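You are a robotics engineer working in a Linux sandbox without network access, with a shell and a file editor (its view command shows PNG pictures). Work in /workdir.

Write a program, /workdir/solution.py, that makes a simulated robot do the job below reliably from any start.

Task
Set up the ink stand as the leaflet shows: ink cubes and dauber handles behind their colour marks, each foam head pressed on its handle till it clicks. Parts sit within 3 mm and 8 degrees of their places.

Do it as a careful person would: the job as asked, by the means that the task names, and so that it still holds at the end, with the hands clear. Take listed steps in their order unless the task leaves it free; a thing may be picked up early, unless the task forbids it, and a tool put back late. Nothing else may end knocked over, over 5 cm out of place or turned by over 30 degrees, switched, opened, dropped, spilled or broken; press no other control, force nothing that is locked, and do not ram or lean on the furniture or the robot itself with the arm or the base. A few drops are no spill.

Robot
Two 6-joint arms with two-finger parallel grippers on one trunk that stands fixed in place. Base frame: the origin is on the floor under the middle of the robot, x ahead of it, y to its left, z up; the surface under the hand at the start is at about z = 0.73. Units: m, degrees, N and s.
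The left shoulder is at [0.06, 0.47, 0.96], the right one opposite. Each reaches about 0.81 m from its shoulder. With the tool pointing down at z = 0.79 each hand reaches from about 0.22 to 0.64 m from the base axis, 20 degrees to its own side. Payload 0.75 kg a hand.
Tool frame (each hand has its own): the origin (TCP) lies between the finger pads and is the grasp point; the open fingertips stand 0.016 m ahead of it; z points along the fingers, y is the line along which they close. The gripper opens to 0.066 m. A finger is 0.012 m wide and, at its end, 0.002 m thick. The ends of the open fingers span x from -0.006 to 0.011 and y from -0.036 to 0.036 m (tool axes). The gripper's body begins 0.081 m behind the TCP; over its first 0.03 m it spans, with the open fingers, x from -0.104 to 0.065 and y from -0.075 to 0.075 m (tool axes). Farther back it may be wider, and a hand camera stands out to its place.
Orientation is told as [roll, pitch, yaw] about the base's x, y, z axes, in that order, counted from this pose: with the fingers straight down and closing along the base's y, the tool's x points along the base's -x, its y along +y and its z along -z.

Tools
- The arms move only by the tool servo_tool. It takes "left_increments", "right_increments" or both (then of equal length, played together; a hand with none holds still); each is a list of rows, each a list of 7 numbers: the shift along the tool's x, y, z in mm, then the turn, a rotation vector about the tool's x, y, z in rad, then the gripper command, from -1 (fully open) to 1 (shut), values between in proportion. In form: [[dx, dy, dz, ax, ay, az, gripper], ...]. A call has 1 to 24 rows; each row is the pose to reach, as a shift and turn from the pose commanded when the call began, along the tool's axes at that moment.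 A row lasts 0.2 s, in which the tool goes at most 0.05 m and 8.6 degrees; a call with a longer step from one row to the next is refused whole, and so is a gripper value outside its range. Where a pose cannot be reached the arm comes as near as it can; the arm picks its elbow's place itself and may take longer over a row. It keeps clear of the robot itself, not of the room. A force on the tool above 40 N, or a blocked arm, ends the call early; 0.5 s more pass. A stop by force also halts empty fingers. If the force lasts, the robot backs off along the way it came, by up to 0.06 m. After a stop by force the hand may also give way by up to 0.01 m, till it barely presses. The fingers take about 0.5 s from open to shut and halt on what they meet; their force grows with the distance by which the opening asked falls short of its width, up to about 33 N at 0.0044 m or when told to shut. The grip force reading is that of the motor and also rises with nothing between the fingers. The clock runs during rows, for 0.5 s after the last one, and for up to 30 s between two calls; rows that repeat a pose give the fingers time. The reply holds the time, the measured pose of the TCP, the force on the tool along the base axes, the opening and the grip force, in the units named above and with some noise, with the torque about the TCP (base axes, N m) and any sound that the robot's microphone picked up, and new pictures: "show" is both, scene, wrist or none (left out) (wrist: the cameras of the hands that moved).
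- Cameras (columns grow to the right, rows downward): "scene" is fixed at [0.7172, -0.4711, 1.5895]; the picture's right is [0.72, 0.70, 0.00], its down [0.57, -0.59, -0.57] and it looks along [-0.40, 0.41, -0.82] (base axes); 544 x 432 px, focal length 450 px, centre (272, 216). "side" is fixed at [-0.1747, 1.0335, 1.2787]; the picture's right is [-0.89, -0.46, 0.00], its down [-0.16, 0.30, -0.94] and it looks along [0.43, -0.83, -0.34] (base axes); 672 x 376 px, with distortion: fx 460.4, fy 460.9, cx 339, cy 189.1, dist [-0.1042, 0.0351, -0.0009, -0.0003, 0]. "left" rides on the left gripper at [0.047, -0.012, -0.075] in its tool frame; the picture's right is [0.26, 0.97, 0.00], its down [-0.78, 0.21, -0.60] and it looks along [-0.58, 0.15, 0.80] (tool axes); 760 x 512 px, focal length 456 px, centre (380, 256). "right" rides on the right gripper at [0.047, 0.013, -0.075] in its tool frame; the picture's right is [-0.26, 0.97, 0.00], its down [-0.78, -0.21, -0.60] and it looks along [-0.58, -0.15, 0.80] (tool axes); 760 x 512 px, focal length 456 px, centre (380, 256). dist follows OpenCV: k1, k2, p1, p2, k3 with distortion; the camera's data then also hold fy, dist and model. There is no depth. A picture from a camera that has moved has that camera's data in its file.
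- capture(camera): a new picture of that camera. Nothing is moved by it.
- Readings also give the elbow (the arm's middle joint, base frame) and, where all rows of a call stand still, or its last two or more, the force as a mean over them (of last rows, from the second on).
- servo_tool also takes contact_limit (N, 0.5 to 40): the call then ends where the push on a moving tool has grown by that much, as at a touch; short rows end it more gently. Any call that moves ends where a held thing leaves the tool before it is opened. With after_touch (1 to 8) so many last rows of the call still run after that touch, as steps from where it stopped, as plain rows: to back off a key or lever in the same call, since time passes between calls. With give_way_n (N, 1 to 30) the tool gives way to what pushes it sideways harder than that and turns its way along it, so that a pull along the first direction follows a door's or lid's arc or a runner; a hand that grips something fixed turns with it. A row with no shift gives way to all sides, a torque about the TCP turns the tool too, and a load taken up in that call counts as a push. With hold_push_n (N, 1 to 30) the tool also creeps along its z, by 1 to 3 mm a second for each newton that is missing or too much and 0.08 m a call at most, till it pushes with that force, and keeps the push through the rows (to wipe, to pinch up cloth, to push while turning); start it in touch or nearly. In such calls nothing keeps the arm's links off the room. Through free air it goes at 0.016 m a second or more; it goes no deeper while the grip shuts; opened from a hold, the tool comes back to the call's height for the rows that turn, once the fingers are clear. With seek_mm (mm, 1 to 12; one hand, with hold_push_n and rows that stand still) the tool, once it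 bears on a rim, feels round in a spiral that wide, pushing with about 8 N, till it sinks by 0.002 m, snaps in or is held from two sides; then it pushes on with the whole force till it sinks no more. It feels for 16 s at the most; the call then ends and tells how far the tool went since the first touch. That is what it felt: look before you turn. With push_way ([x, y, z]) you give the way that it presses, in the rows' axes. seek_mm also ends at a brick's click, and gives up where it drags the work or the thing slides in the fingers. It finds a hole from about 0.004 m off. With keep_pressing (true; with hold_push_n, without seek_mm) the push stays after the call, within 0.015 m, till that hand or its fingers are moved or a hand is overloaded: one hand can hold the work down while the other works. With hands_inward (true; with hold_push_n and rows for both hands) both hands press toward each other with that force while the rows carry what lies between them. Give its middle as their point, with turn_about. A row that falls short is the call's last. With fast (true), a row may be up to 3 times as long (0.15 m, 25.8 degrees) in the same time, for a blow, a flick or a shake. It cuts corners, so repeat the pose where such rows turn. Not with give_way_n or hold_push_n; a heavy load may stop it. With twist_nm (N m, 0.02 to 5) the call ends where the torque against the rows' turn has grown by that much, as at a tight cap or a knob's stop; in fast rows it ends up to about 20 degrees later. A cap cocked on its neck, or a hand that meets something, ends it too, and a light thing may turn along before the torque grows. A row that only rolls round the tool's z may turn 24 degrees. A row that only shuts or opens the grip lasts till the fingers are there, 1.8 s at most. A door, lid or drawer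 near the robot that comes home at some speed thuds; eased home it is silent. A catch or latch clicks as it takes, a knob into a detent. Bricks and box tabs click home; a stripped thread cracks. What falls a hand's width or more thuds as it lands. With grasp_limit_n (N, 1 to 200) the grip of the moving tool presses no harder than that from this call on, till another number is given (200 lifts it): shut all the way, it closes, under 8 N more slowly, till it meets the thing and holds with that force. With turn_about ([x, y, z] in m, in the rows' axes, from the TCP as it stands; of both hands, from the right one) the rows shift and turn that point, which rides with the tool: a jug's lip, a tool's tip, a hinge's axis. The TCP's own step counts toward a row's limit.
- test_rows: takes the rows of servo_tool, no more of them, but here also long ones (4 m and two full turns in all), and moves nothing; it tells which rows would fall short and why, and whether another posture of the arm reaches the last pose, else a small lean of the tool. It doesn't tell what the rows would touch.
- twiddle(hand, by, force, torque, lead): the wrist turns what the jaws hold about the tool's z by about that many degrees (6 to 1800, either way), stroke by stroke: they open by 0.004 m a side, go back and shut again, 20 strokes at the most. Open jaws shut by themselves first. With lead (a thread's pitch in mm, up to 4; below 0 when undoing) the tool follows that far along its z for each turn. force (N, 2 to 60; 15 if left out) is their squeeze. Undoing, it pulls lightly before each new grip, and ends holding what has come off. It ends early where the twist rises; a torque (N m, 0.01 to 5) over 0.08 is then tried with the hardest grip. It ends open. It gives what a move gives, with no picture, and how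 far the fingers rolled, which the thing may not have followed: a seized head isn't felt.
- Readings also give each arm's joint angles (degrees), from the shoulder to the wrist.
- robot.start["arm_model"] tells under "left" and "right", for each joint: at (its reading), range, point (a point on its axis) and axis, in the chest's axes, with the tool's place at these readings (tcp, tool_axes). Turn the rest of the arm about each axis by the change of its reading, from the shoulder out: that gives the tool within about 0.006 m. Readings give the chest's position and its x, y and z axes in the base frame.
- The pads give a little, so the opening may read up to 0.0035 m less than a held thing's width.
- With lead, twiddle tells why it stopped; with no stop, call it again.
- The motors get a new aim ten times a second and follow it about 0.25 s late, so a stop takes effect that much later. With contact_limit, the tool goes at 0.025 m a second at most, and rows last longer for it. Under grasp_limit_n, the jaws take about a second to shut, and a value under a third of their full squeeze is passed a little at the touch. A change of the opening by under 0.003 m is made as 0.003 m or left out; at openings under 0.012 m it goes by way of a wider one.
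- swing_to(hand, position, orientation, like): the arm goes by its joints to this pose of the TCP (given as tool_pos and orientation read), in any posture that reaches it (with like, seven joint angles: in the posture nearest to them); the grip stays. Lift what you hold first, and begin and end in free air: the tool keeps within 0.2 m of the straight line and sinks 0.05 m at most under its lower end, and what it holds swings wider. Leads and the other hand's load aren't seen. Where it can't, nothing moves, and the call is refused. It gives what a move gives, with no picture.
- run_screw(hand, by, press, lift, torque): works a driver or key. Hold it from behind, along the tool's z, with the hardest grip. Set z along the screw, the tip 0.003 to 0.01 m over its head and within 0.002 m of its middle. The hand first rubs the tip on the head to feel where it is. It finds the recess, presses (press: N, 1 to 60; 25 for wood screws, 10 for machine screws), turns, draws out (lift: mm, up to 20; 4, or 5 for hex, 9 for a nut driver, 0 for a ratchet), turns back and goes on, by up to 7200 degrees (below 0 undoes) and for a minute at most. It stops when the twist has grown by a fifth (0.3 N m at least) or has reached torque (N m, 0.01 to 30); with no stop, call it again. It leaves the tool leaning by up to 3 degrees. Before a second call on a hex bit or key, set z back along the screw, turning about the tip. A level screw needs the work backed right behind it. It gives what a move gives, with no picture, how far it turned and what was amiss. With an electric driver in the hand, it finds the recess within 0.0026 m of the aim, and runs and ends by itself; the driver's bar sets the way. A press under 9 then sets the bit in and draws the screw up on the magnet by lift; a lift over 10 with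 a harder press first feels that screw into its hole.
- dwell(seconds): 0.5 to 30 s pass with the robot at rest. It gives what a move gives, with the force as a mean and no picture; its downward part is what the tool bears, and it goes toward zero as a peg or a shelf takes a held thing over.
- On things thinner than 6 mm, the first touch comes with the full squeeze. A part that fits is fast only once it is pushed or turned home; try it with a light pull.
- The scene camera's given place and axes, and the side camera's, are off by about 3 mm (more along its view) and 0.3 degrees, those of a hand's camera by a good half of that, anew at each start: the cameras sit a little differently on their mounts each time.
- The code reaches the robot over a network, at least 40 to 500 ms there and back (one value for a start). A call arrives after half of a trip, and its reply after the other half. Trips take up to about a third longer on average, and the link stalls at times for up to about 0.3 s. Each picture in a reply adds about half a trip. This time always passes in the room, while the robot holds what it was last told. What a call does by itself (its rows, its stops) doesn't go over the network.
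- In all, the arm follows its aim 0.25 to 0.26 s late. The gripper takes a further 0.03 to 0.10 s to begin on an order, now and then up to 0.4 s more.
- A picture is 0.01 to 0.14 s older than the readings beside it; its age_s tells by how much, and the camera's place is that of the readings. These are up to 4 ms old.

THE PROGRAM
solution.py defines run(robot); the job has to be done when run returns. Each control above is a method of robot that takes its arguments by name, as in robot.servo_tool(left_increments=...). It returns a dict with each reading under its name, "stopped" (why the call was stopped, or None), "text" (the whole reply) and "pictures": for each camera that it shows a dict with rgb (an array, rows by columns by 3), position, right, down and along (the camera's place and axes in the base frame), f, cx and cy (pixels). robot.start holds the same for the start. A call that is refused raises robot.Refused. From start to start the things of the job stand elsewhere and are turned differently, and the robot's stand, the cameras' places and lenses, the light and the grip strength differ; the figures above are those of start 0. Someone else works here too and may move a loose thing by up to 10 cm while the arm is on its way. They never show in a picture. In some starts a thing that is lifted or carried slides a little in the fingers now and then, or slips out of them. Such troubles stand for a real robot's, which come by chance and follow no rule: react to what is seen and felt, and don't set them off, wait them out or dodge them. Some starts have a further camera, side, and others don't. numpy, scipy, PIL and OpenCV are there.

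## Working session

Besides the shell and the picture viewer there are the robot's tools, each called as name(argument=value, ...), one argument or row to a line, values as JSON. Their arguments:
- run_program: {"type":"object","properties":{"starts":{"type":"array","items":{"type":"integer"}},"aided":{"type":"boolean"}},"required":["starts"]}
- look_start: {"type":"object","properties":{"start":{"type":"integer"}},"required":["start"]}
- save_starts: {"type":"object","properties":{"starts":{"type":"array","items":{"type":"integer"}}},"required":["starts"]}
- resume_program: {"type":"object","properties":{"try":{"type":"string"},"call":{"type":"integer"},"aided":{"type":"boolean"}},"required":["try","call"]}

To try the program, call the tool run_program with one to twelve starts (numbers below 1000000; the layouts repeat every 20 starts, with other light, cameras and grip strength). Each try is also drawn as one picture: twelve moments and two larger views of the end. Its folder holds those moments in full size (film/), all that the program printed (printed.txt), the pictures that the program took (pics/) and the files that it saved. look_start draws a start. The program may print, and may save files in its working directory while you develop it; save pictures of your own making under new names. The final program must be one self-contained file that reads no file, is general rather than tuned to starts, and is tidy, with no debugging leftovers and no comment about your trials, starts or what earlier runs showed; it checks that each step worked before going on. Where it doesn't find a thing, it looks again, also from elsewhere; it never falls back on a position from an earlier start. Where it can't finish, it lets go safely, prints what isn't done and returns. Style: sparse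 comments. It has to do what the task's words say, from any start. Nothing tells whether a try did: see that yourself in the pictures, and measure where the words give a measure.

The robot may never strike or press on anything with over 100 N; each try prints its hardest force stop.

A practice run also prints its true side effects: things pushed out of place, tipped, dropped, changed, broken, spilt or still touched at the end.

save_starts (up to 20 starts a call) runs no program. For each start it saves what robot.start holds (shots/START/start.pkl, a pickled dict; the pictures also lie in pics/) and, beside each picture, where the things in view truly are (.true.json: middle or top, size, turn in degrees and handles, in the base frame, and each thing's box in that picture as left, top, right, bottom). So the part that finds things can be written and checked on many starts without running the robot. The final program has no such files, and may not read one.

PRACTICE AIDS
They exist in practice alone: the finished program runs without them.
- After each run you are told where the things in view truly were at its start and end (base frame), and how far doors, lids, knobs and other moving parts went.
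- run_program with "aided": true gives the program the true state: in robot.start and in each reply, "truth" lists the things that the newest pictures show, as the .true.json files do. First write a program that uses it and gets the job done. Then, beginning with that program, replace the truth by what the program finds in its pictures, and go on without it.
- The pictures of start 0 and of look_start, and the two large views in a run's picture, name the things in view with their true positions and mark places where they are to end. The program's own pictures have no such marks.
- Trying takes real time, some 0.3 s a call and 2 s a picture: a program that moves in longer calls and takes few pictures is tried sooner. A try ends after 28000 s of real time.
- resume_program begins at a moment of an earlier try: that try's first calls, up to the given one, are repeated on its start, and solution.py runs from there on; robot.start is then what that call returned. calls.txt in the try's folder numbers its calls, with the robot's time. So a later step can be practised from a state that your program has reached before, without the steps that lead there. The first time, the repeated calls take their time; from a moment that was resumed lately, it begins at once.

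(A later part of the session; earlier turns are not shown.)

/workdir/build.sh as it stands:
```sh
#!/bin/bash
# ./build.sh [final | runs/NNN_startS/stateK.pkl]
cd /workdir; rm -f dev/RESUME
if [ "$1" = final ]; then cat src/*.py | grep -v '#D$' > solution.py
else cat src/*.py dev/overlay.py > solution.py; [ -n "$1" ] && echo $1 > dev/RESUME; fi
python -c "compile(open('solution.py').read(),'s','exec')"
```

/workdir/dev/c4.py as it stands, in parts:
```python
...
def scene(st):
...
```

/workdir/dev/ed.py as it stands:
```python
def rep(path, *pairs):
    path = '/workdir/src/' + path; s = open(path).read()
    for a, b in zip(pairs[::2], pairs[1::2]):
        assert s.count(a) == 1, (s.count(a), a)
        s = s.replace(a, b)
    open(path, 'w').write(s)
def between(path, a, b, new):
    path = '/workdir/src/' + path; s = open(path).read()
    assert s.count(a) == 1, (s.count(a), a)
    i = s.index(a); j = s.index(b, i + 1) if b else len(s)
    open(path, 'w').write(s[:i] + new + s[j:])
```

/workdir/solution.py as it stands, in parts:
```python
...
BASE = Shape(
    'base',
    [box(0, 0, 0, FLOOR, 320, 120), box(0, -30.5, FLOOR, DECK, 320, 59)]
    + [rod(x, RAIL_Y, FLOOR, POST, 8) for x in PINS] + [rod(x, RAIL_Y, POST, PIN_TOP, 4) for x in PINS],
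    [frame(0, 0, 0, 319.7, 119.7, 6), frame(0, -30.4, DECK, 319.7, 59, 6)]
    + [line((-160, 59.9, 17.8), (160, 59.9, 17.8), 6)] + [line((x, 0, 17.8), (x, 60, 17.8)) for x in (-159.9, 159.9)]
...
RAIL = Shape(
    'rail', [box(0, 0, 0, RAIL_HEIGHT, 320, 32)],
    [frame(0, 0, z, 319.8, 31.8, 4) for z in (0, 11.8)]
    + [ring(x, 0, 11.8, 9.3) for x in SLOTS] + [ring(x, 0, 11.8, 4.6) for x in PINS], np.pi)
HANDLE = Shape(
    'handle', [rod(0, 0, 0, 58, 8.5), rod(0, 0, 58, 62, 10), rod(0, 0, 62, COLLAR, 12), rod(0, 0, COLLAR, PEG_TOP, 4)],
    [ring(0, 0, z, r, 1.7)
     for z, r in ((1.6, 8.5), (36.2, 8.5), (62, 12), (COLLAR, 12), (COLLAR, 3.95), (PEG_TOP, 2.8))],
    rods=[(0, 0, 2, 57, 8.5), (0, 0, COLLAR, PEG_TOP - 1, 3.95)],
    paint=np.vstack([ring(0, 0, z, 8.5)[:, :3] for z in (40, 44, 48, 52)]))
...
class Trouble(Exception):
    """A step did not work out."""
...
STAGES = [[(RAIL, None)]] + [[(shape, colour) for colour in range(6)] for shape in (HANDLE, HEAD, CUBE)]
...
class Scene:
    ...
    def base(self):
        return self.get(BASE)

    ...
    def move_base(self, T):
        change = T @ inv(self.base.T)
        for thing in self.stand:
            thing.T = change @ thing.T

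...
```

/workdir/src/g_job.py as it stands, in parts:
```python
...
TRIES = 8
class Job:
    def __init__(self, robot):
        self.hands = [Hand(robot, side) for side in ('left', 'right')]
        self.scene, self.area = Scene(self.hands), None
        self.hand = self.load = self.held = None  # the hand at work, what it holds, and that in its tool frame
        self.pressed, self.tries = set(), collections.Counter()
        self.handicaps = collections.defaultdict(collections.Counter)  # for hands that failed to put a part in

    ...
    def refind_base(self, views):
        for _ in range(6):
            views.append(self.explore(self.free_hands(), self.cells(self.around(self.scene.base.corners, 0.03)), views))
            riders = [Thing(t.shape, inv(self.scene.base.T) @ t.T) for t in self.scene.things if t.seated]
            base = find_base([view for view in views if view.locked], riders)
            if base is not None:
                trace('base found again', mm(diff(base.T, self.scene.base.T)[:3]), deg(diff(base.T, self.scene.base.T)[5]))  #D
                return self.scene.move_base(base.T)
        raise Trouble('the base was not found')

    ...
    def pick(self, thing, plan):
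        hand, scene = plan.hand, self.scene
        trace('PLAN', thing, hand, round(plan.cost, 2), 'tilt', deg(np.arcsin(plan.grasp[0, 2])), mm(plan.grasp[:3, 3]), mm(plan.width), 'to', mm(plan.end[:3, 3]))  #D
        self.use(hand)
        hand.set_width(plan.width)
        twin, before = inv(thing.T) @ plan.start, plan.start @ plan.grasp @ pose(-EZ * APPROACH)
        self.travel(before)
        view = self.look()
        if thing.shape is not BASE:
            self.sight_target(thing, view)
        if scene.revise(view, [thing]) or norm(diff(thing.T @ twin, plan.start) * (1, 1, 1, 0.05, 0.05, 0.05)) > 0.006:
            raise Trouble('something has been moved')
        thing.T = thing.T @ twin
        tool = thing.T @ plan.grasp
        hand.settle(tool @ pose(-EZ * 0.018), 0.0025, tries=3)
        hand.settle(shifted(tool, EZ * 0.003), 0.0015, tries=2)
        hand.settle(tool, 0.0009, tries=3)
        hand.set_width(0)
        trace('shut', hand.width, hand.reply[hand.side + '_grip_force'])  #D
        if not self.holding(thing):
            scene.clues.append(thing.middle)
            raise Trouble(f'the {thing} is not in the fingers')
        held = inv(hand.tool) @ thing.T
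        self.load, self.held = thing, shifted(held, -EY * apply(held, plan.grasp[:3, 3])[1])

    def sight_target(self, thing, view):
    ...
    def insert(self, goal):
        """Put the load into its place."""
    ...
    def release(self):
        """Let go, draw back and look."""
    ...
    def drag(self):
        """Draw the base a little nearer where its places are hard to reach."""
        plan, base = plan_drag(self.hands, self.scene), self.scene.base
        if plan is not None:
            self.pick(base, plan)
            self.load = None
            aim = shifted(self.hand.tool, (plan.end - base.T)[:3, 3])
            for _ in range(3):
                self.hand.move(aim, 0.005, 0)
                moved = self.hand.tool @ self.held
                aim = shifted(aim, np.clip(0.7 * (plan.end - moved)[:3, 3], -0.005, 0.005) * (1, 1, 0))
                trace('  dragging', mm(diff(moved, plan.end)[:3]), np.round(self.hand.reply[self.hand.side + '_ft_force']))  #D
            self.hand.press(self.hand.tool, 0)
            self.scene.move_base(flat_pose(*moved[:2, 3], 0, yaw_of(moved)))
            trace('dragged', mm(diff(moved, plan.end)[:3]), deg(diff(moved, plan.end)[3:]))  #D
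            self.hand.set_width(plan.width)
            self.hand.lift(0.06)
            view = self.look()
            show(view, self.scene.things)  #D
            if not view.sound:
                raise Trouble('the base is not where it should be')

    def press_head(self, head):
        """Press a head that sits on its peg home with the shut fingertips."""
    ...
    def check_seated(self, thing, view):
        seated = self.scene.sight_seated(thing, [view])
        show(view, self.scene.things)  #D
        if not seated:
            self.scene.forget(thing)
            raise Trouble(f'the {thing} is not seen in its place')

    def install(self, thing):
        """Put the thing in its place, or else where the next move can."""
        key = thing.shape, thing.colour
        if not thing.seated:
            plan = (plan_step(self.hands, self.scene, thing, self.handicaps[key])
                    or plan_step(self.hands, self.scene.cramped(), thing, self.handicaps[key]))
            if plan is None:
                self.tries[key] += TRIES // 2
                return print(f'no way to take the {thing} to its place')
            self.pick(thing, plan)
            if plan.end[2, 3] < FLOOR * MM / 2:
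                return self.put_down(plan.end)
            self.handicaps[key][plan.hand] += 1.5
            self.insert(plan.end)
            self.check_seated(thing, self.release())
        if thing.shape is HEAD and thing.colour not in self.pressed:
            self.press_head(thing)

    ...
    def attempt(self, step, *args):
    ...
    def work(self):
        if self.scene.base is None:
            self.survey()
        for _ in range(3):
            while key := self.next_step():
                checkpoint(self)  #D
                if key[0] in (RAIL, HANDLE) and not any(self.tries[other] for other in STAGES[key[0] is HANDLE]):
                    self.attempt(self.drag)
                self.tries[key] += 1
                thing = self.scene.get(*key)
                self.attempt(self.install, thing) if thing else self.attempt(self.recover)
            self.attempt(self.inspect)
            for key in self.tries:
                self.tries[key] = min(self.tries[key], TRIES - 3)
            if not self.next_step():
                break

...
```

run_program(
  starts=[410001,420023,430044,440065,450087,460108,470130,480151,490172,500193,510215,520236],
)

```text
start 410001: the program ran to its end; ended at 1054 s after 555 calls; force stops 0; side effects: none; picture: runs/036_start410001/film.png
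truly, at the start (base frame, m): ink stand base middle [0.58, -0.12, 0.765], turned -90.0 degrees; dauber rail middle [0.445, -0.12, 0.745], turned -90.0 degrees; ink cube middle [0.429, 0.156, 0.75], turned -83.0 degrees; dauber handle middle [0.532, 0.088, 0.775], turned -90.0 degrees; ink cube middle [0.624, 0.219, 0.75], turned -83.0 degrees; dauber handle middle [0.63, 0.156, 0.775], turned -90.0 degrees; ink cube middle [0.439, 0.221, 0.75], turned -95.0 degrees; dauber handle middle [0.443, 0.089, 0.775], turned -90.0 degrees; ink cube middle [0.529, -0.398, 0.75], turned -82.0 degrees; dauber handle middle [0.621, -0.462, 0.775], turned -90.0 degrees; ink cube middle [0.631, -0.395, 0.75], turned -103.0 degrees; dauber handle middle [0.436, -0.392, 0.775], turned -90.0 degrees; ink cube middle [0.424, -0.459, 0.75], turned -19.0 degrees; dauber handle middle [0.529, -0.459, 0.775], turned -90.0 degrees; foam head middle [0.631, 0.087, 0.751], turned -90.0 degrees; foam head middle [0.524, 0.156, 0.751], turned -90.0 degrees
truly, at the end (base frame, m): ink stand base middle [0.543, -0.126, 0.765], turned -92.0 degrees; dauber rail middle [0.579, -0.127, 0.781], turned -92.0 degrees; ink cube middle [0.524, -0.01, 0.768], turned -92.0 degrees; dauber handle middle [0.584, -0.013, 0.793], turned -81.0 degrees; ink cube middle [0.522, -0.055, 0.768], turned -92.0 degrees; dauber handle middle [0.583, -0.058, 0.793], turned -85.0 degrees; ink cube middle [0.52, -0.101, 0.768], turned -92.0 degrees; dauber handle middle [0.58, -0.104, 0.793], turned -103.0 degrees; ink cube middle [0.518, -0.147, 0.768], turned -92.0 degrees; dauber handle middle [0.578, -0.15, 0.793], turned -63.0 degrees; ink cube middle [0.517, -0.193, 0.768], turned -92.0 degrees; dauber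 handle middle [0.576, -0.196, 0.793], turned -63.0 degrees; ink cube middle [0.515, -0.239, 0.768], turned -2.0 degrees; dauber handle middle [0.575, -0.242, 0.793], turned -63.0 degrees; foam head middle [0.584, -0.013, 0.835], turned -96.0 degrees; foam head middle [0.582, -0.058, 0.835], turned -121.0 degrees
the yellow cube is not where it was
The ink stand is set up.

start 420023: the program ran to its end; ended at 1454 s after 717 calls; force stops 0; side effects: none; picture: runs/036_start420023/film.png
truly, at the start (base frame, m): ink stand base middle [0.404, -0.037, 0.765], turned 96.0 degrees; dauber rail middle [0.292, -0.034, 0.745], turned -89.0 degrees; ink cube middle [0.272, 0.242, 0.75], turned -83.0 degrees; dauber handle middle [0.377, 0.175, 0.775], turned -89.0 degrees; ink cube middle [0.467, 0.308, 0.75], turned -83.0 degrees; dauber handle middle [0.473, 0.244, 0.775], turned -89.0 degrees; ink cube middle [0.282, 0.307, 0.75], turned -95.0 degrees; dauber handle middle [0.287, 0.175, 0.775], turned -89.0 degrees; ink cube middle [0.378, -0.31, 0.75], turned -81.0 degrees; dauber handle middle [0.472, -0.373, 0.775], turned -89.0 degrees; ink cube middle [0.481, -0.307, 0.75], turned -102.0 degrees; dauber handle middle [0.285, -0.306, 0.775], turned -89.0 degrees; ink cube middle [0.288, -0.372, 0.75], turned -95.0 degrees; dauber handle middle [0.379, -0.372, 0.775], turned -89.0 degrees; foam head middle [0.475, 0.175, 0.751], turned -89.0 degrees; foam head middle [0.367, 0.243, 0.751], turned -89.0 degrees
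truly, at the end (base frame, m): ink stand base middle [0.404, -0.037, 0.765], turned 96.0 degrees; dauber rail middle [0.368, -0.041, 0.781], turned -85.0 degrees; ink cube middle [0.438, -0.149, 0.768], turned -84.0 degrees; ink cube middle [0.435, -0.103, 0.768], turned -84.0 degrees; ink cube middle [0.282, 0.307, 0.75], turned -95.0 degrees; dauber handle middle [0.37, -0.064, 0.793], turned -94.0 degrees; ink cube middle [0.426, -0.012, 0.768], turned -84.0 degrees; dauber handle middle [0.366, -0.018, 0.793], turned -66.0 degrees; ink cube middle [0.422, 0.033, 0.768], turned -85.0 degrees; dauber handle middle [0.361, 0.027, 0.793], turned -68.0 degrees; ink cube middle [0.416, 0.079, 0.768], turned -84.0 degrees; dauber handle middle [0.358, 0.074, 0.793], turned -58.0 degrees; foam head middle [0.379, -0.155, 0.835], turned -83.0 degrees; foam head middle [0.374, -0.109, 0.835], turned -76.0 degrees; foam head middle [0.37, -0.064, 0.835], turned -145.0 degrees; foam head middle [0.366, -0.018, 0.835], turned -97.0 degrees
Not done: yellow cube

start 430044: the program ran to its end; ended at 955 s after 532 calls; force stops 0; side effects: none; picture: runs/036_start430044/film.png
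truly, at the start (base frame, m): ink stand base middle [0.524, -0.127, 0.765], turned -89.0 degrees; dauber rail middle [0.389, -0.129, 0.745], turned -89.0 degrees; ink cube middle [0.375, 0.139, 0.75], turned -23.0 degrees; dauber handle middle [0.473, 0.081, 0.775], turned -89.0 degrees; ink cube middle [0.563, 0.213, 0.75], turned -83.0 degrees; dauber handle middle [0.569, 0.15, 0.775], turned -89.0 degrees; ink cube middle [0.378, 0.212, 0.75], turned -95.0 degrees; dauber handle middle [0.383, 0.08, 0.775], turned -89.0 degrees; ink cube middle [0.477, -0.405, 0.75], turned -81.0 degrees; dauber handle middle [0.57, -0.468, 0.775], turned -89.0 degrees; ink cube middle [0.579, -0.401, 0.75], turned -102.0 degrees; dauber handle middle [0.383, -0.401, 0.775], turned -89.0 degrees; ink cube middle [0.387, -0.468, 0.75], turned -94.0 degrees; dauber handle middle [0.477, -0.467, 0.775], turned -89.0 degrees; foam head middle [0.587, 0.09, 0.751], turned -61.0 degrees; foam head middle [0.464, 0.148, 0.751], turned -89.0 degrees
truly, at the end (base frame, m): ink stand base middle [0.524, -0.127, 0.765], turned -89.0 degrees; dauber rail middle [0.559, -0.126, 0.781], turned -89.0 degrees; ink cube middle [0.498, -0.012, 0.768], turned 0.0 degrees; dauber handle middle [0.558, -0.011, 0.793], turned -88.0 degrees; ink cube middle [0.499, -0.058, 0.768], turned -89.0 degrees; dauber handle middle [0.558, -0.057, 0.793], turned -71.0 degrees; ink cube middle [0.5, -0.103, 0.768], turned -89.0 degrees; dauber handle middle [0.56, -0.103, 0.793], turned -100.0 degrees; ink cube middle [0.501, -0.149, 0.768], turned -89.0 degrees; dauber handle middle [0.56, -0.149, 0.793], turned -63.0 degrees; ink cube middle [0.501, -0.195, 0.768], turned -89.0 degrees; dauber handle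 middle [0.56, -0.195, 0.793], turned -65.0 degrees; ink cube middle [0.502, -0.242, 0.768], turned -89.0 degrees; dauber handle middle [0.562, -0.241, 0.793], turned -68.0 degrees; foam head middle [0.558, -0.011, 0.835], turned -80.0 degrees; foam head middle [0.558, -0.057, 0.835], turned -106.0 degrees
the yellow cube is not where it was
The ink stand is set up.

start 440065: the program ran to its end; ended at 930 s after 521 calls; force stops 0; side effects: none; picture: runs/036_start440065/film.png
truly, at the start (base frame, m): ink stand base middle [0.531, -0.019, 0.765], turned -90.0 degrees; dauber rail middle [0.396, -0.019, 0.745], turned -90.0 degrees; ink cube middle [0.38, 0.257, 0.75], turned -83.0 degrees; dauber handle middle [0.484, 0.189, 0.775], turned -90.0 degrees; ink cube middle [0.576, 0.32, 0.75], turned -83.0 degrees; dauber handle middle [0.581, 0.257, 0.775], turned -90.0 degrees; ink cube middle [0.391, 0.323, 0.75], turned -96.0 degrees; dauber handle middle [0.394, 0.19, 0.775], turned -90.0 degrees; ink cube middle [0.48, -0.296, 0.75], turned -82.0 degrees; dauber handle middle [0.572, -0.361, 0.775], turned -90.0 degrees; ink cube middle [0.582, -0.294, 0.75], turned -103.0 degrees; dauber handle middle [0.387, -0.291, 0.775], turned -90.0 degrees; ink cube middle [0.389, -0.357, 0.75], turned -95.0 degrees; dauber handle middle [0.48, -0.358, 0.775], turned -90.0 degrees; foam head middle [0.583, 0.188, 0.751], turned -90.0 degrees; foam head middle [0.463, 0.24, 0.751], turned -168.0 degrees
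truly, at the end (base frame, m): ink stand base middle [0.512, -0.035, 0.765], turned -90.0 degrees; dauber rail middle [0.548, -0.036, 0.781], turned -90.0 degrees; ink cube middle [0.489, 0.079, 0.768], turned -90.0 degrees; dauber handle middle [0.549, 0.08, 0.793], turned -85.0 degrees; ink cube middle [0.489, 0.033, 0.768], turned -90.0 degrees; dauber handle middle [0.548, 0.034, 0.793], turned -123.0 degrees; ink cube middle [0.488, -0.013, 0.768], turned -90.0 degrees; dauber handle middle [0.548, -0.013, 0.793], turned -81.0 degrees; ink cube middle [0.489, -0.058, 0.768], turned -90.0 degrees; dauber handle middle [0.549, -0.058, 0.793], turned -85.0 degrees; ink cube middle [0.488, -0.104, 0.768], turned -90.0 degrees; dauber handle middle [0.548, -0.104, 0.793], turned -79.0 degrees; ink cube middle [0.488, -0.15, 0.768], turned -90.0 degrees; dauber handle middle [0.548, -0.151, 0.793], turned -63.0 degrees; foam head middle [0.549, 0.08, 0.835], turned -85.0 degrees; foam head middle [0.548, 0.034, 0.835], turned -179.0 degrees
something has been moved
the rail is not where it was
The ink stand is set up.

start 450087: the program ran to its end; ended at 368 s after 175 calls; force stops 0; side effects: none; picture: runs/036_start450087/film.png
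truly, at the start (base frame, m): ink stand base middle [0.58, -0.02, 0.765], turned -90.0 degrees; dauber rail middle [0.445, -0.02, 0.745], turned -90.0 degrees; ink cube middle [0.429, 0.256, 0.75], turned -83.0 degrees; dauber handle middle [0.532, 0.188, 0.775], turned -90.0 degrees; ink cube middle [0.624, 0.319, 0.75], turned -83.0 degrees; dauber handle middle [0.629, 0.256, 0.775], turned -90.0 degrees; ink cube middle [0.439, 0.321, 0.75], turned -95.0 degrees; dauber handle middle [0.443, 0.189, 0.775], turned -90.0 degrees; ink cube middle [0.529, -0.298, 0.75], turned -82.0 degrees; dauber handle middle [0.621, -0.362, 0.775], turned -90.0 degrees; ink cube middle [0.631, -0.295, 0.75], turned -103.0 degrees; dauber handle middle [0.436, -0.292, 0.775], turned -90.0 degrees; ink cube middle [0.438, -0.359, 0.75], turned -95.0 degrees; dauber handle middle [0.529, -0.359, 0.775], turned -90.0 degrees; foam head middle [0.631, 0.187, 0.751], turned -90.0 degrees; foam head middle [0.524, 0.256, 0.751], turned -90.0 degrees
truly, at the end (base frame, m): ink stand base middle [0.594, -0.048, 0.765], turned -90.0 degrees; dauber rail middle [0.445, -0.02, 0.745], turned -90.0 degrees; ink cube middle [0.57, 0.067, 0.768], turned -90.0 degrees; dauber handle middle [0.533, 0.188, 0.775], turned -90.0 degrees; ink cube middle [0.57, 0.021, 0.768], turned -90.0 degrees; dauber handle middle [0.63, 0.256, 0.775], turned -90.0 degrees; ink cube middle [0.439, 0.321, 0.75], turned -95.0 degrees; dauber handle middle [0.443, 0.189, 0.775], turned -90.0 degrees; ink cube middle [0.571, -0.07, 0.768], turned 0.0 degrees; dauber handle middle [0.622, -0.362, 0.775], turned -90.0 degrees; ink cube middle [0.571, -0.116, 0.768], turned -90.0 degrees; dauber handle middle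 [0.436, -0.292, 0.775], turned -90.0 degrees; ink cube middle [0.571, -0.162, 0.768], turned -90.0 degrees; dauber handle middle [0.529, -0.359, 0.775], turned -90.0 degrees; foam head middle [0.631, 0.187, 0.751], turned -90.0 degrees; foam head middle [0.524, 0.256, 0.751], turned -90.0 degrees
the base is not in the fingers
no way to take the rail to its place
no way to take the rail to its place
no way to take the yellow cube to its place
no way to take the yellow cube to its place
no way to take the rail to its place
no way to take the yellow cube to its place
no way to take the rail to its place
no way to take the yellow cube to its place
Not done: rail, red handle, orange handle, yellow handle, green handle, blue handle, purple handle, red head, orange head, yellow head, green head, blue head, purple head, yellow cube

start 460108: the program ran to its end; ended at 827 s after 444 calls; force stops 0; side effects: none; picture: runs/036_start460108/film.png
truly, at the start (base frame, m): ink stand base middle [0.53, -0.02, 0.765], turned -90.0 degrees; dauber rail middle [0.395, -0.02, 0.745], turned -90.0 degrees; ink cube middle [0.379, 0.256, 0.75], turned -83.0 degrees; dauber handle middle [0.482, 0.188, 0.775], turned -90.0 degrees; ink cube middle [0.574, 0.319, 0.75], turned -83.0 degrees; dauber handle middle [0.58, 0.256, 0.775], turned -90.0 degrees; ink cube middle [0.389, 0.321, 0.75], turned -95.0 degrees; dauber handle middle [0.393, 0.189, 0.775], turned -90.0 degrees; ink cube middle [0.479, -0.298, 0.75], turned -82.0 degrees; dauber handle middle [0.571, -0.362, 0.775], turned -90.0 degrees; ink cube middle [0.581, -0.295, 0.75], turned -103.0 degrees; dauber handle middle [0.386, -0.292, 0.775], turned -90.0 degrees; ink cube middle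 [0.388, -0.359, 0.75], turned -95.0 degrees; dauber handle middle [0.479, -0.359, 0.775], turned -90.0 degrees; foam head middle [0.581, 0.187, 0.751], turned -90.0 degrees; foam head middle [0.474, 0.255, 0.751], turned -90.0 degrees
truly, at the end (base frame, m): ink stand base middle [0.503, -0.019, 0.765], turned -92.0 degrees; dauber rail middle [0.54, -0.021, 0.781], turned -92.0 degrees; ink cube middle [0.484, 0.096, 0.768], turned -93.0 degrees; dauber handle middle [0.544, 0.094, 0.793], turned -83.0 degrees; ink cube middle [0.482, 0.05, 0.768], turned -93.0 degrees; dauber handle middle [0.542, 0.049, 0.793], turned -103.0 degrees; ink cube middle [0.48, 0.005, 0.768], turned -92.0 degrees; dauber handle middle [0.541, 0.002, 0.793], turned -96.0 degrees; ink cube middle [0.479, -0.041, 0.768], turned -92.0 degrees; dauber handle middle [0.539, -0.044, 0.793], turned -64.0 degrees; ink cube middle [0.477, -0.087, 0.768], turned -92.0 degrees; dauber handle middle [0.536, -0.09, 0.793], turned -68.0 degrees; ink cube middle [0.474, -0.134, 0.768], turned -92.0 degrees; dauber handle middle [0.535, -0.136, 0.793], turned -63.0 degrees; foam head middle [0.544, 0.094, 0.835], turned -78.0 degrees; foam head middle [0.542, 0.049, 0.835], turned -114.0 degrees
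The ink stand is set up.

start 470130: the program ran to its end; ended at 855 s after 466 calls; force stops 0; side effects: none; picture: runs/036_start470130/film.png
truly, at the start (base frame, m): ink stand base middle [0.48, -0.07, 0.765], turned -90.0 degrees; dauber rail middle [0.345, -0.07, 0.745], turned -90.0 degrees; ink cube middle [0.329, 0.206, 0.75], turned -83.0 degrees; dauber handle middle [0.432, 0.138, 0.775], turned -90.0 degrees; ink cube middle [0.524, 0.269, 0.75], turned -83.0 degrees; dauber handle middle [0.53, 0.206, 0.775], turned -90.0 degrees; ink cube middle [0.339, 0.271, 0.75], turned -95.0 degrees; dauber handle middle [0.343, 0.139, 0.775], turned -90.0 degrees; ink cube middle [0.429, -0.348, 0.75], turned -82.0 degrees; dauber handle middle [0.521, -0.412, 0.775], turned -90.0 degrees; ink cube middle [0.531, -0.345, 0.75], turned -103.0 degrees; dauber handle middle [0.336, -0.342, 0.775], turned -90.0 degrees; ink cube middle [0.338, -0.409, 0.75], turned -95.0 degrees; dauber handle middle [0.429, -0.409, 0.775], turned -90.0 degrees; foam head middle [0.531, 0.137, 0.751], turned -90.0 degrees; foam head middle [0.424, 0.205, 0.751], turned -90.0 degrees
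truly, at the end (base frame, m): ink stand base middle [0.48, -0.07, 0.765], turned -90.0 degrees; dauber rail middle [0.515, -0.07, 0.781], turned -90.0 degrees; ink cube middle [0.456, 0.045, 0.768], turned -90.0 degrees; dauber handle middle [0.516, 0.045, 0.793], turned -87.0 degrees; ink cube middle [0.456, -0.001, 0.768], turned -90.0 degrees; dauber handle middle [0.516, 0.0, 0.793], turned -121.0 degrees; ink cube middle [0.457, -0.046, 0.768], turned -90.0 degrees; dauber handle middle [0.515, -0.048, 0.793], turned -101.0 degrees; ink cube middle [0.456, -0.093, 0.768], turned -90.0 degrees; dauber handle middle [0.516, -0.093, 0.793], turned -61.0 degrees; ink cube middle [0.456, -0.139, 0.768], turned -90.0 degrees; dauber handle middle [0.515, -0.14, 0.793], turned -79.0 degrees; ink cube middle [0.456, -0.185, 0.768], turned -90.0 degrees; dauber handle middle [0.515, -0.186, 0.793], turned -75.0 degrees; foam head middle [0.516, 0.045, 0.835], turned -72.0 degrees; foam head middle [0.516, 0.0, 0.835], turned -95.0 degrees
The ink stand is set up.

start 480151: the program ran to its end; ended at 954 s after 500 calls; force stops 0; side effects: none; picture: runs/036_start480151/film.png
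truly, at the start (base frame, m): ink stand base middle [0.53, -0.02, 0.765], turned -90.0 degrees; dauber rail middle [0.395, -0.02, 0.745], turned -90.0 degrees; ink cube middle [0.379, 0.256, 0.75], turned -83.0 degrees; dauber handle middle [0.482, 0.188, 0.775], turned -90.0 degrees; ink cube middle [0.574, 0.319, 0.75], turned -83.0 degrees; dauber handle middle [0.58, 0.256, 0.775], turned -90.0 degrees; ink cube middle [0.389, 0.321, 0.75], turned -95.0 degrees; dauber handle middle [0.393, 0.189, 0.775], turned -90.0 degrees; ink cube middle [0.479, -0.298, 0.75], turned -82.0 degrees; dauber handle middle [0.571, -0.362, 0.775], turned -90.0 degrees; ink cube middle [0.581, -0.295, 0.75], turned -103.0 degrees; dauber handle middle [0.386, -0.292, 0.775], turned -90.0 degrees; ink cube middle [0.388, -0.359, 0.75], turned -95.0 degrees; dauber handle middle [0.479, -0.359, 0.775], turned -90.0 degrees; foam head middle [0.573, 0.189, 0.751], turned -33.0 degrees; foam head middle [0.474, 0.255, 0.751], turned -90.0 degrees
truly, at the end (base frame, m): ink stand base middle [0.523, -0.014, 0.765], turned -92.0 degrees; dauber rail middle [0.559, -0.015, 0.781], turned -92.0 degrees; ink cube middle [0.503, 0.102, 0.768], turned -93.0 degrees; dauber handle middle [0.564, 0.1, 0.793], turned -88.0 degrees; ink cube middle [0.502, 0.056, 0.768], turned -92.0 degrees; dauber handle middle [0.562, 0.054, 0.793], turned -78.0 degrees; ink cube middle [0.501, 0.01, 0.768], turned -92.0 degrees; dauber handle middle [0.561, 0.008, 0.793], turned -109.0 degrees; ink cube middle [0.499, -0.036, 0.768], turned -92.0 degrees; dauber handle middle [0.559, -0.038, 0.793], turned -56.0 degrees; ink cube middle [0.497, -0.082, 0.768], turned -92.0 degrees; dauber handle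 middle [0.557, -0.084, 0.793], turned -68.0 degrees; ink cube middle [0.496, -0.128, 0.768], turned -92.0 degrees; dauber handle middle [0.554, -0.13, 0.793], turned -82.0 degrees; foam head middle [0.564, 0.1, 0.835], turned 0.0 degrees; foam head middle [0.562, 0.054, 0.835], turned -99.0 degrees
The ink stand is set up.

start 490172: the program ran to its end; ended at 1142 s after 504 calls; force stops 0; side effects: none; picture: runs/036_start490172/film.png
truly, at the start (base frame, m): ink stand base middle [0.48, -0.12, 0.765], turned -90.0 degrees; dauber rail middle [0.345, -0.12, 0.745], turned -90.0 degrees; ink cube middle [0.329, 0.156, 0.75], turned -83.0 degrees; dauber handle middle [0.432, 0.088, 0.775], turned -90.0 degrees; ink cube middle [0.524, 0.219, 0.75], turned -83.0 degrees; dauber handle middle [0.53, 0.156, 0.775], turned -90.0 degrees; ink cube middle [0.339, 0.221, 0.75], turned -95.0 degrees; dauber handle middle [0.343, 0.089, 0.775], turned -90.0 degrees; ink cube middle [0.429, -0.398, 0.75], turned -82.0 degrees; dauber handle middle [0.521, -0.462, 0.775], turned -90.0 degrees; ink cube middle [0.531, -0.395, 0.75], turned -103.0 degrees; dauber handle middle [0.336, -0.392, 0.775], turned -90.0 degrees; ink cube middle [0.338, -0.459, 0.75], turned -95.0 degrees; dauber handle middle [0.429, -0.459, 0.775], turned -90.0 degrees; foam head middle [0.531, 0.087, 0.751], turned -90.0 degrees; foam head middle [0.424, 0.155, 0.751], turned -90.0 degrees
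truly, at the end (base frame, m): ink stand base middle [0.48, -0.12, 0.765], turned -90.0 degrees; dauber rail middle [0.516, -0.119, 0.781], turned -90.0 degrees; ink cube middle [0.457, -0.005, 0.768], turned -90.0 degrees; dauber handle middle [0.515, -0.004, 0.793], turned -84.0 degrees; ink cube middle [0.456, -0.051, 0.768], turned -90.0 degrees; dauber handle middle [0.517, -0.051, 0.793], turned -100.0 degrees; ink cube middle [0.456, -0.097, 0.768], turned -90.0 degrees; dauber handle middle [0.517, -0.096, 0.793], turned -100.0 degrees; ink cube middle [0.456, -0.143, 0.768], turned -90.0 degrees; dauber handle middle [0.516, -0.143, 0.793], turned -61.0 degrees; ink cube middle [0.456, -0.189, 0.768], turned -90.0 degrees; dauber handle middle [0.516, -0.189, 0.793], turned -75.0 degrees; ink cube middle [0.456, -0.234, 0.768], turned -90.0 degrees; dauber handle middle [0.515, -0.235, 0.793], turned -74.0 degrees; foam head middle [0.515, -0.004, 0.835], turned -75.0 degrees; foam head middle [0.517, -0.051, 0.835], turned -90.0 degrees
The ink stand is set up.

start 500193: the program ran to its end; ended at 733 s after 418 calls; force stops 0; side effects: none; picture: runs/036_start500193/film.png
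truly, at the start (base frame, m): ink stand base middle [0.43, -0.029, 0.765], turned -90.0 degrees; dauber rail middle [0.295, -0.03, 0.745], turned -90.0 degrees; ink cube middle [0.277, 0.245, 0.75], turned -83.0 degrees; dauber handle middle [0.381, 0.178, 0.775], turned -90.0 degrees; ink cube middle [0.472, 0.31, 0.75], turned -83.0 degrees; dauber handle middle [0.477, 0.247, 0.775], turned -90.0 degrees; ink cube middle [0.286, 0.311, 0.75], turned -95.0 degrees; dauber handle middle [0.291, 0.178, 0.775], turned -90.0 degrees; ink cube middle [0.38, -0.308, 0.75], turned -82.0 degrees; dauber handle middle [0.473, -0.371, 0.775], turned -90.0 degrees; ink cube middle [0.483, -0.304, 0.75], turned -102.0 degrees; dauber handle middle [0.287, -0.303, 0.775], turned -90.0 degrees; ink cube middle [0.29, -0.369, 0.75], turned -95.0 degrees; dauber handle middle [0.38, -0.369, 0.775], turned -90.0 degrees; foam head middle [0.479, 0.178, 0.751], turned -90.0 degrees; foam head middle [0.356, 0.232, 0.751], turned -177.0 degrees
truly, at the end (base frame, m): ink stand base middle [0.43, -0.029, 0.765], turned -90.0 degrees; dauber rail middle [0.466, -0.029, 0.781], turned -90.0 degrees; ink cube middle [0.405, 0.085, 0.768], turned -90.0 degrees; dauber handle middle [0.465, 0.087, 0.793], turned -99.0 degrees; ink cube middle [0.406, 0.039, 0.768], turned -90.0 degrees; dauber handle middle [0.466, 0.039, 0.793], turned -94.0 degrees; ink cube middle [0.406, -0.007, 0.768], turned -90.0 degrees; dauber handle middle [0.466, -0.007, 0.793], turned -93.0 degrees; ink cube middle [0.406, -0.052, 0.768], turned -90.0 degrees; dauber handle middle [0.467, -0.052, 0.793], turned -65.0 degrees; ink cube middle [0.407, -0.098, 0.768], turned -90.0 degrees; dauber handle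 middle [0.466, -0.098, 0.793], turned -79.0 degrees; ink cube middle [0.406, -0.144, 0.768], turned -89.0 degrees; dauber handle middle [0.467, -0.144, 0.793], turned -77.0 degrees; foam head middle [0.465, 0.087, 0.835], turned -87.0 degrees; foam head middle [0.466, 0.039, 0.835], turned -179.0 degrees
The ink stand is set up.

start 510215: the program ran to its end; ended at 880 s after 491 calls; force stops 0; side effects: none; picture: runs/036_start510215/film.png
truly, at the start (base frame, m): ink stand base middle [0.519, -0.035, 0.765], turned -89.0 degrees; dauber rail middle [0.384, -0.038, 0.745], turned -89.0 degrees; ink cube middle [0.362, 0.238, 0.75], turned -82.0 degrees; dauber handle middle [0.467, 0.172, 0.775], turned -89.0 degrees; ink cube middle [0.556, 0.305, 0.75], turned -82.0 degrees; dauber handle middle [0.562, 0.242, 0.775], turned -89.0 degrees; ink cube middle [0.37, 0.303, 0.75], turned -94.0 degrees; dauber handle middle [0.377, 0.171, 0.775], turned -89.0 degrees; ink cube middle [0.474, -0.314, 0.75], turned -81.0 degrees; dauber handle middle [0.568, -0.376, 0.775], turned -89.0 degrees; ink cube middle [0.577, -0.309, 0.75], turned -101.0 degrees; dauber handle middle [0.381, -0.31, 0.775], turned -89.0 degrees; ink cube middle [0.385, -0.377, 0.75], turned -94.0 degrees; dauber handle middle [0.475, -0.375, 0.775], turned -89.0 degrees; foam head middle [0.565, 0.173, 0.751], turned -89.0 degrees; foam head middle [0.457, 0.239, 0.751], turned -89.0 degrees
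truly, at the end (base frame, m): ink stand base middle [0.519, -0.035, 0.765], turned -89.0 degrees; dauber rail middle [0.555, -0.034, 0.781], turned -89.0 degrees; ink cube middle [0.493, 0.08, 0.768], turned -89.0 degrees; dauber handle middle [0.553, 0.081, 0.793], turned -85.0 degrees; ink cube middle [0.494, 0.034, 0.768], turned -89.0 degrees; dauber handle middle [0.553, 0.035, 0.793], turned -126.0 degrees; ink cube middle [0.495, -0.011, 0.768], turned -89.0 degrees; dauber handle middle [0.555, -0.011, 0.793], turned -72.0 degrees; ink cube middle [0.495, -0.059, 0.768], turned -89.0 degrees; dauber handle middle [0.556, -0.057, 0.793], turned -76.0 degrees; ink cube middle [0.497, -0.103, 0.768], turned -89.0 degrees; dauber handle middle [0.557, -0.103, 0.793], turned -73.0 degrees; ink cube middle [0.498, -0.15, 0.768], turned -88.0 degrees; dauber handle middle [0.558, -0.148, 0.793], turned -79.0 degrees; foam head middle [0.553, 0.081, 0.835], turned -76.0 degrees; foam head middle [0.553, 0.035, 0.835], turned -100.0 degrees
The ink stand is set up.

start 520236: the program ran to its end; ended at 903 s after 447 calls; force stops 0; side effects: none; picture: runs/036_start520236/film.png
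truly, at the start (base frame, m): ink stand base middle [0.429, -0.029, 0.765], turned -90.0 degrees; dauber rail middle [0.294, -0.029, 0.745], turned -90.0 degrees; ink cube middle [0.277, 0.247, 0.75], turned -83.0 degrees; dauber handle middle [0.394, 0.182, 0.775], turned -177.0 degrees; ink cube middle [0.473, 0.311, 0.75], turned -83.0 degrees; dauber handle middle [0.478, 0.247, 0.775], turned -90.0 degrees; ink cube middle [0.287, 0.312, 0.75], turned -95.0 degrees; dauber handle middle [0.291, 0.18, 0.775], turned -90.0 degrees; ink cube middle [0.378, -0.306, 0.75], turned -82.0 degrees; dauber handle middle [0.47, -0.37, 0.775], turned -90.0 degrees; ink cube middle [0.494, -0.3, 0.75], turned -15.0 degrees; dauber handle middle [0.285, -0.301, 0.775], turned -90.0 degrees; ink cube middle [0.287, -0.368, 0.75], turned -95.0 degrees; dauber handle middle [0.378, -0.368, 0.775], turned -90.0 degrees; foam head middle [0.479, 0.178, 0.751], turned -90.0 degrees; foam head middle [0.372, 0.247, 0.751], turned -90.0 degrees
truly, at the end (base frame, m): ink stand base middle [0.429, -0.029, 0.765], turned -90.0 degrees; dauber rail middle [0.465, -0.029, 0.781], turned -90.0 degrees; ink cube middle [0.404, 0.086, 0.768], turned -90.0 degrees; dauber handle middle [0.464, 0.087, 0.793], turned -179.0 degrees; ink cube middle [0.405, 0.04, 0.768], turned -90.0 degrees; dauber handle middle [0.465, 0.041, 0.793], turned -108.0 degrees; ink cube middle [0.404, -0.005, 0.768], turned -90.0 degrees; dauber handle middle [0.465, -0.005, 0.793], turned -100.0 degrees; ink cube middle [0.404, -0.051, 0.768], turned -90.0 degrees; dauber handle middle [0.465, -0.051, 0.793], turned -75.0 degrees; ink cube middle [0.405, -0.097, 0.768], turned 0.0 degrees; dauber handle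 middle [0.465, -0.098, 0.793], turned -83.0 degrees; ink cube middle [0.405, -0.143, 0.768], turned -90.0 degrees; dauber handle middle [0.465, -0.144, 0.793], turned -74.0 degrees; foam head middle [0.464, 0.087, 0.835], turned -73.0 degrees; foam head middle [0.465, 0.041, 0.835], turned -108.0 degrees
The ink stand is set up.
```

```bash
cd /workdir && ls runs/036_start450087/pics | grep png | head -40 | tr '\n' ' '; sed -n 28,50p runs/036_start450087/calls.txt | tr '\n' ';'; python - <<'E'
import cv2,numpy as np,glob
fs=sorted(glob.glob('runs/036_start450087/pics/*t.png'))[12:18]
ims=[cv2.resize(cv2.imread(f),None,fx=.6,fy=.6,interpolation=cv2.INTER_AREA) for f in fs]
for i,f in zip(ims,fs): cv2.putText(i,f.split('/')[-1],(5,20),0,.6,(0,255,0),2)
cv2.imwrite('v/a.png',np.vstack([np.hstack(ims[:3]),np.hstack(ims[3:])]))
fs=sorted(glob.glob('runs/036_start420023/pics/*left.png'))[1:7]
ims=[cv2.resize(cv2.imread(f),None,fx=.6,fy=.6,interpolation=cv2.INTER_AREA) for f in fs]
for i,f in zip(ims,fs): cv2.putText(i,f.split('/')[-1],(5,20),0,.6,(0,255,0),2)
cv2.imwrite('v/b.png',np.vstack([np.hstack(ims[:3]),np.hstack(ims[3:])]))
E
```

```text
000_left.png 000_right.png 000_scene.png 000_side.png 006_left.png 009_left.png 011_left.png 014_left.png 017_left.png 019_left.png 023_right.png 026_right.png 028_right.png 031_right.png 033_right.png 036_right.png 040_right.png 053_right.png 056_right.png 060_left.png 064_left.png 071_left.png 079_left.png 082_left.png 086_left.png 095_left.png 106_left.png 110_left.png 115_right.png 126_right.png 134_right.png 137_right.png 140_right.png 149_right.png 161_right.png 164_right.png 167_right.png 176_right.png 184_right.png 187_right.png 28 60.9 s servo_tool;29 72.0 s servo_tool;30 75.2 s servo_tool;31 76.1 s servo_tool;32 78.7 s servo_tool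;33 80.7 s servo_tool;34 82.4 s servo_tool;35 84.2 s servo_tool;36 86.0 s servo_tool;37 87.5 s servo_tool;38 89.1 s servo_tool;39 90.8 s servo_tool;40 94.7 s servo_tool;41 95.7 s servo_tool;42 98.0 s servo_tool;43 99.0 s servo_tool;44 102.9 s servo_tool;45 106.1 s servo_tool;46 107.1 s servo_tool;47 111.0 s servo_tool;48 114.8 s servo_tool;49 115.8 s servo_tool;50 118.1 s servo_tool;
```

View /workdir/v/a.png

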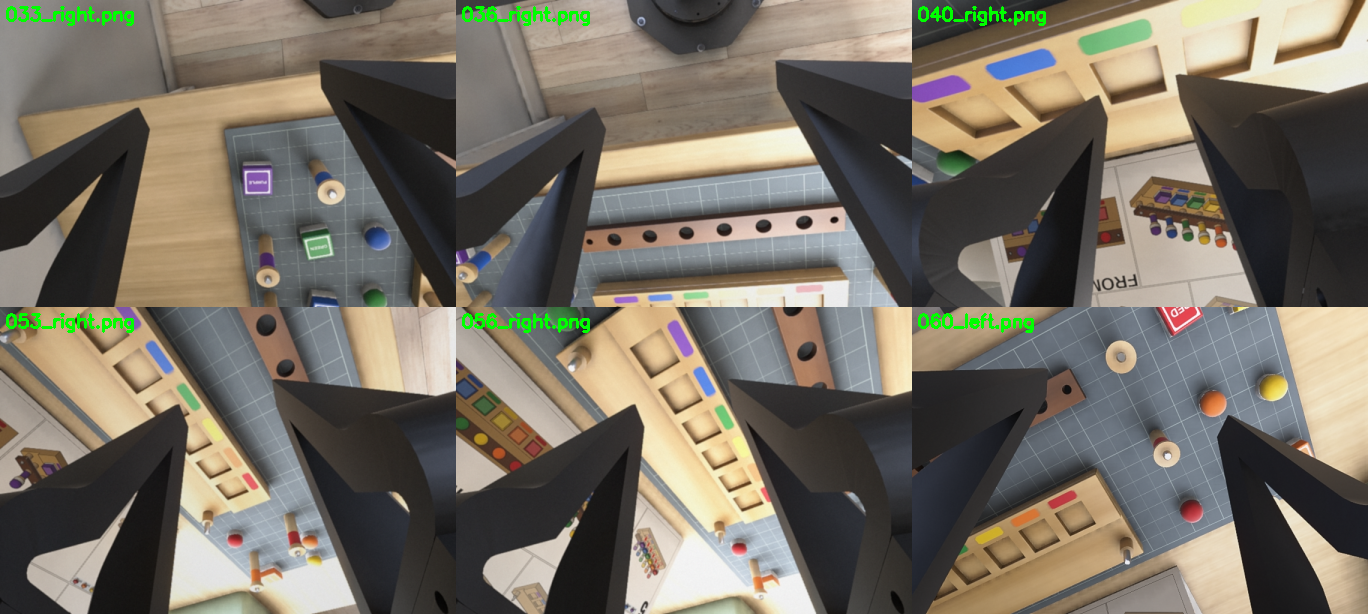

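View /workdir/v/b.png

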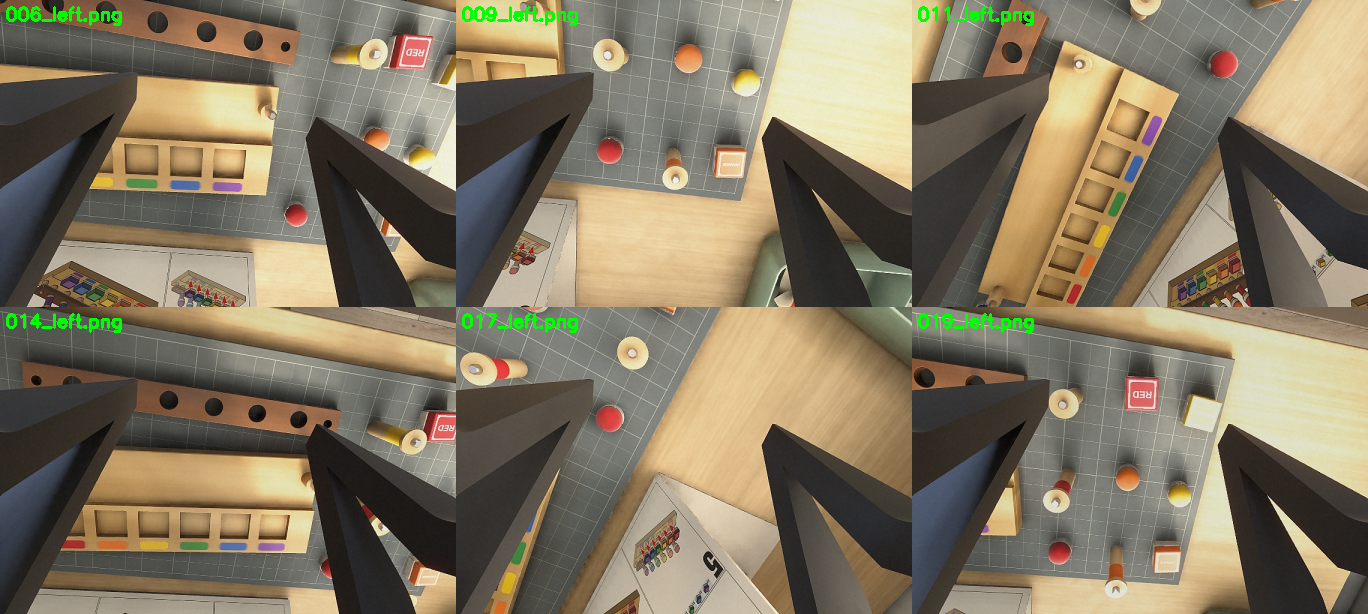

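```bash
cd /workdir && cp solution.py dev/final_036.py && python - <<'E'
import sys; sys.path.insert(0,'dev')
from ed import *
rep('g_job.py',
"""        self.pressed, self.tries = set(), collections.Counter()
""","""        self.pressed, self.tries, self.drag_due = set(), collections.Counter(), True
""",
"""                return self.scene.move_base(base.T)
""","""                self.scene.home, self.drag_due = self.scene.home + (base.T - self.scene.base.T)[:3, 3], True
                return self.scene.move_base(base.T)
""",
"""            self.sight_target(thing, view)
        if scene.revise""","""            self.sight_target(thing, view)
        elif not view.sound:
            raise Trouble('the base is not where it was')
        if scene.revise""",
"""                raise Trouble('the base is not where it should be')
""","""                raise Trouble('the base is not where it should be')
        self.drag_due = False
""",
"""            self.check_seated(thing, self.release())
""","""            self.check_seated(thing, self.release())
            self.drag_due |= thing.shape is RAIL
""",
"""                if key[0] in (RAIL, HANDLE) and not any(self.tries[other] for other in STAGES[key[0] is HANDLE]):
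                    self.attempt(self.drag)
""","""                while self.drag_due and self.tries[BASE] < TRIES:
                    self.tries[BASE] += 1
                    self.attempt(self.drag)
""")
E
./build.sh; python dev/lint.py
```

```text
unused globals ['PLAYS', 'SHOWN', '_init', 'shape']
unknown attrs ['Refused', '__module__', 'as_matrix', 'as_rotvec', 'default_rng', 'exists', 'integers', 'servo_tool', 'step', 'swing_to', 'uniform']
unused methods/attrs ['persistent_id', 'persistent_load']
long lines [1931, 1934, 1935, 1941, 1972]
```

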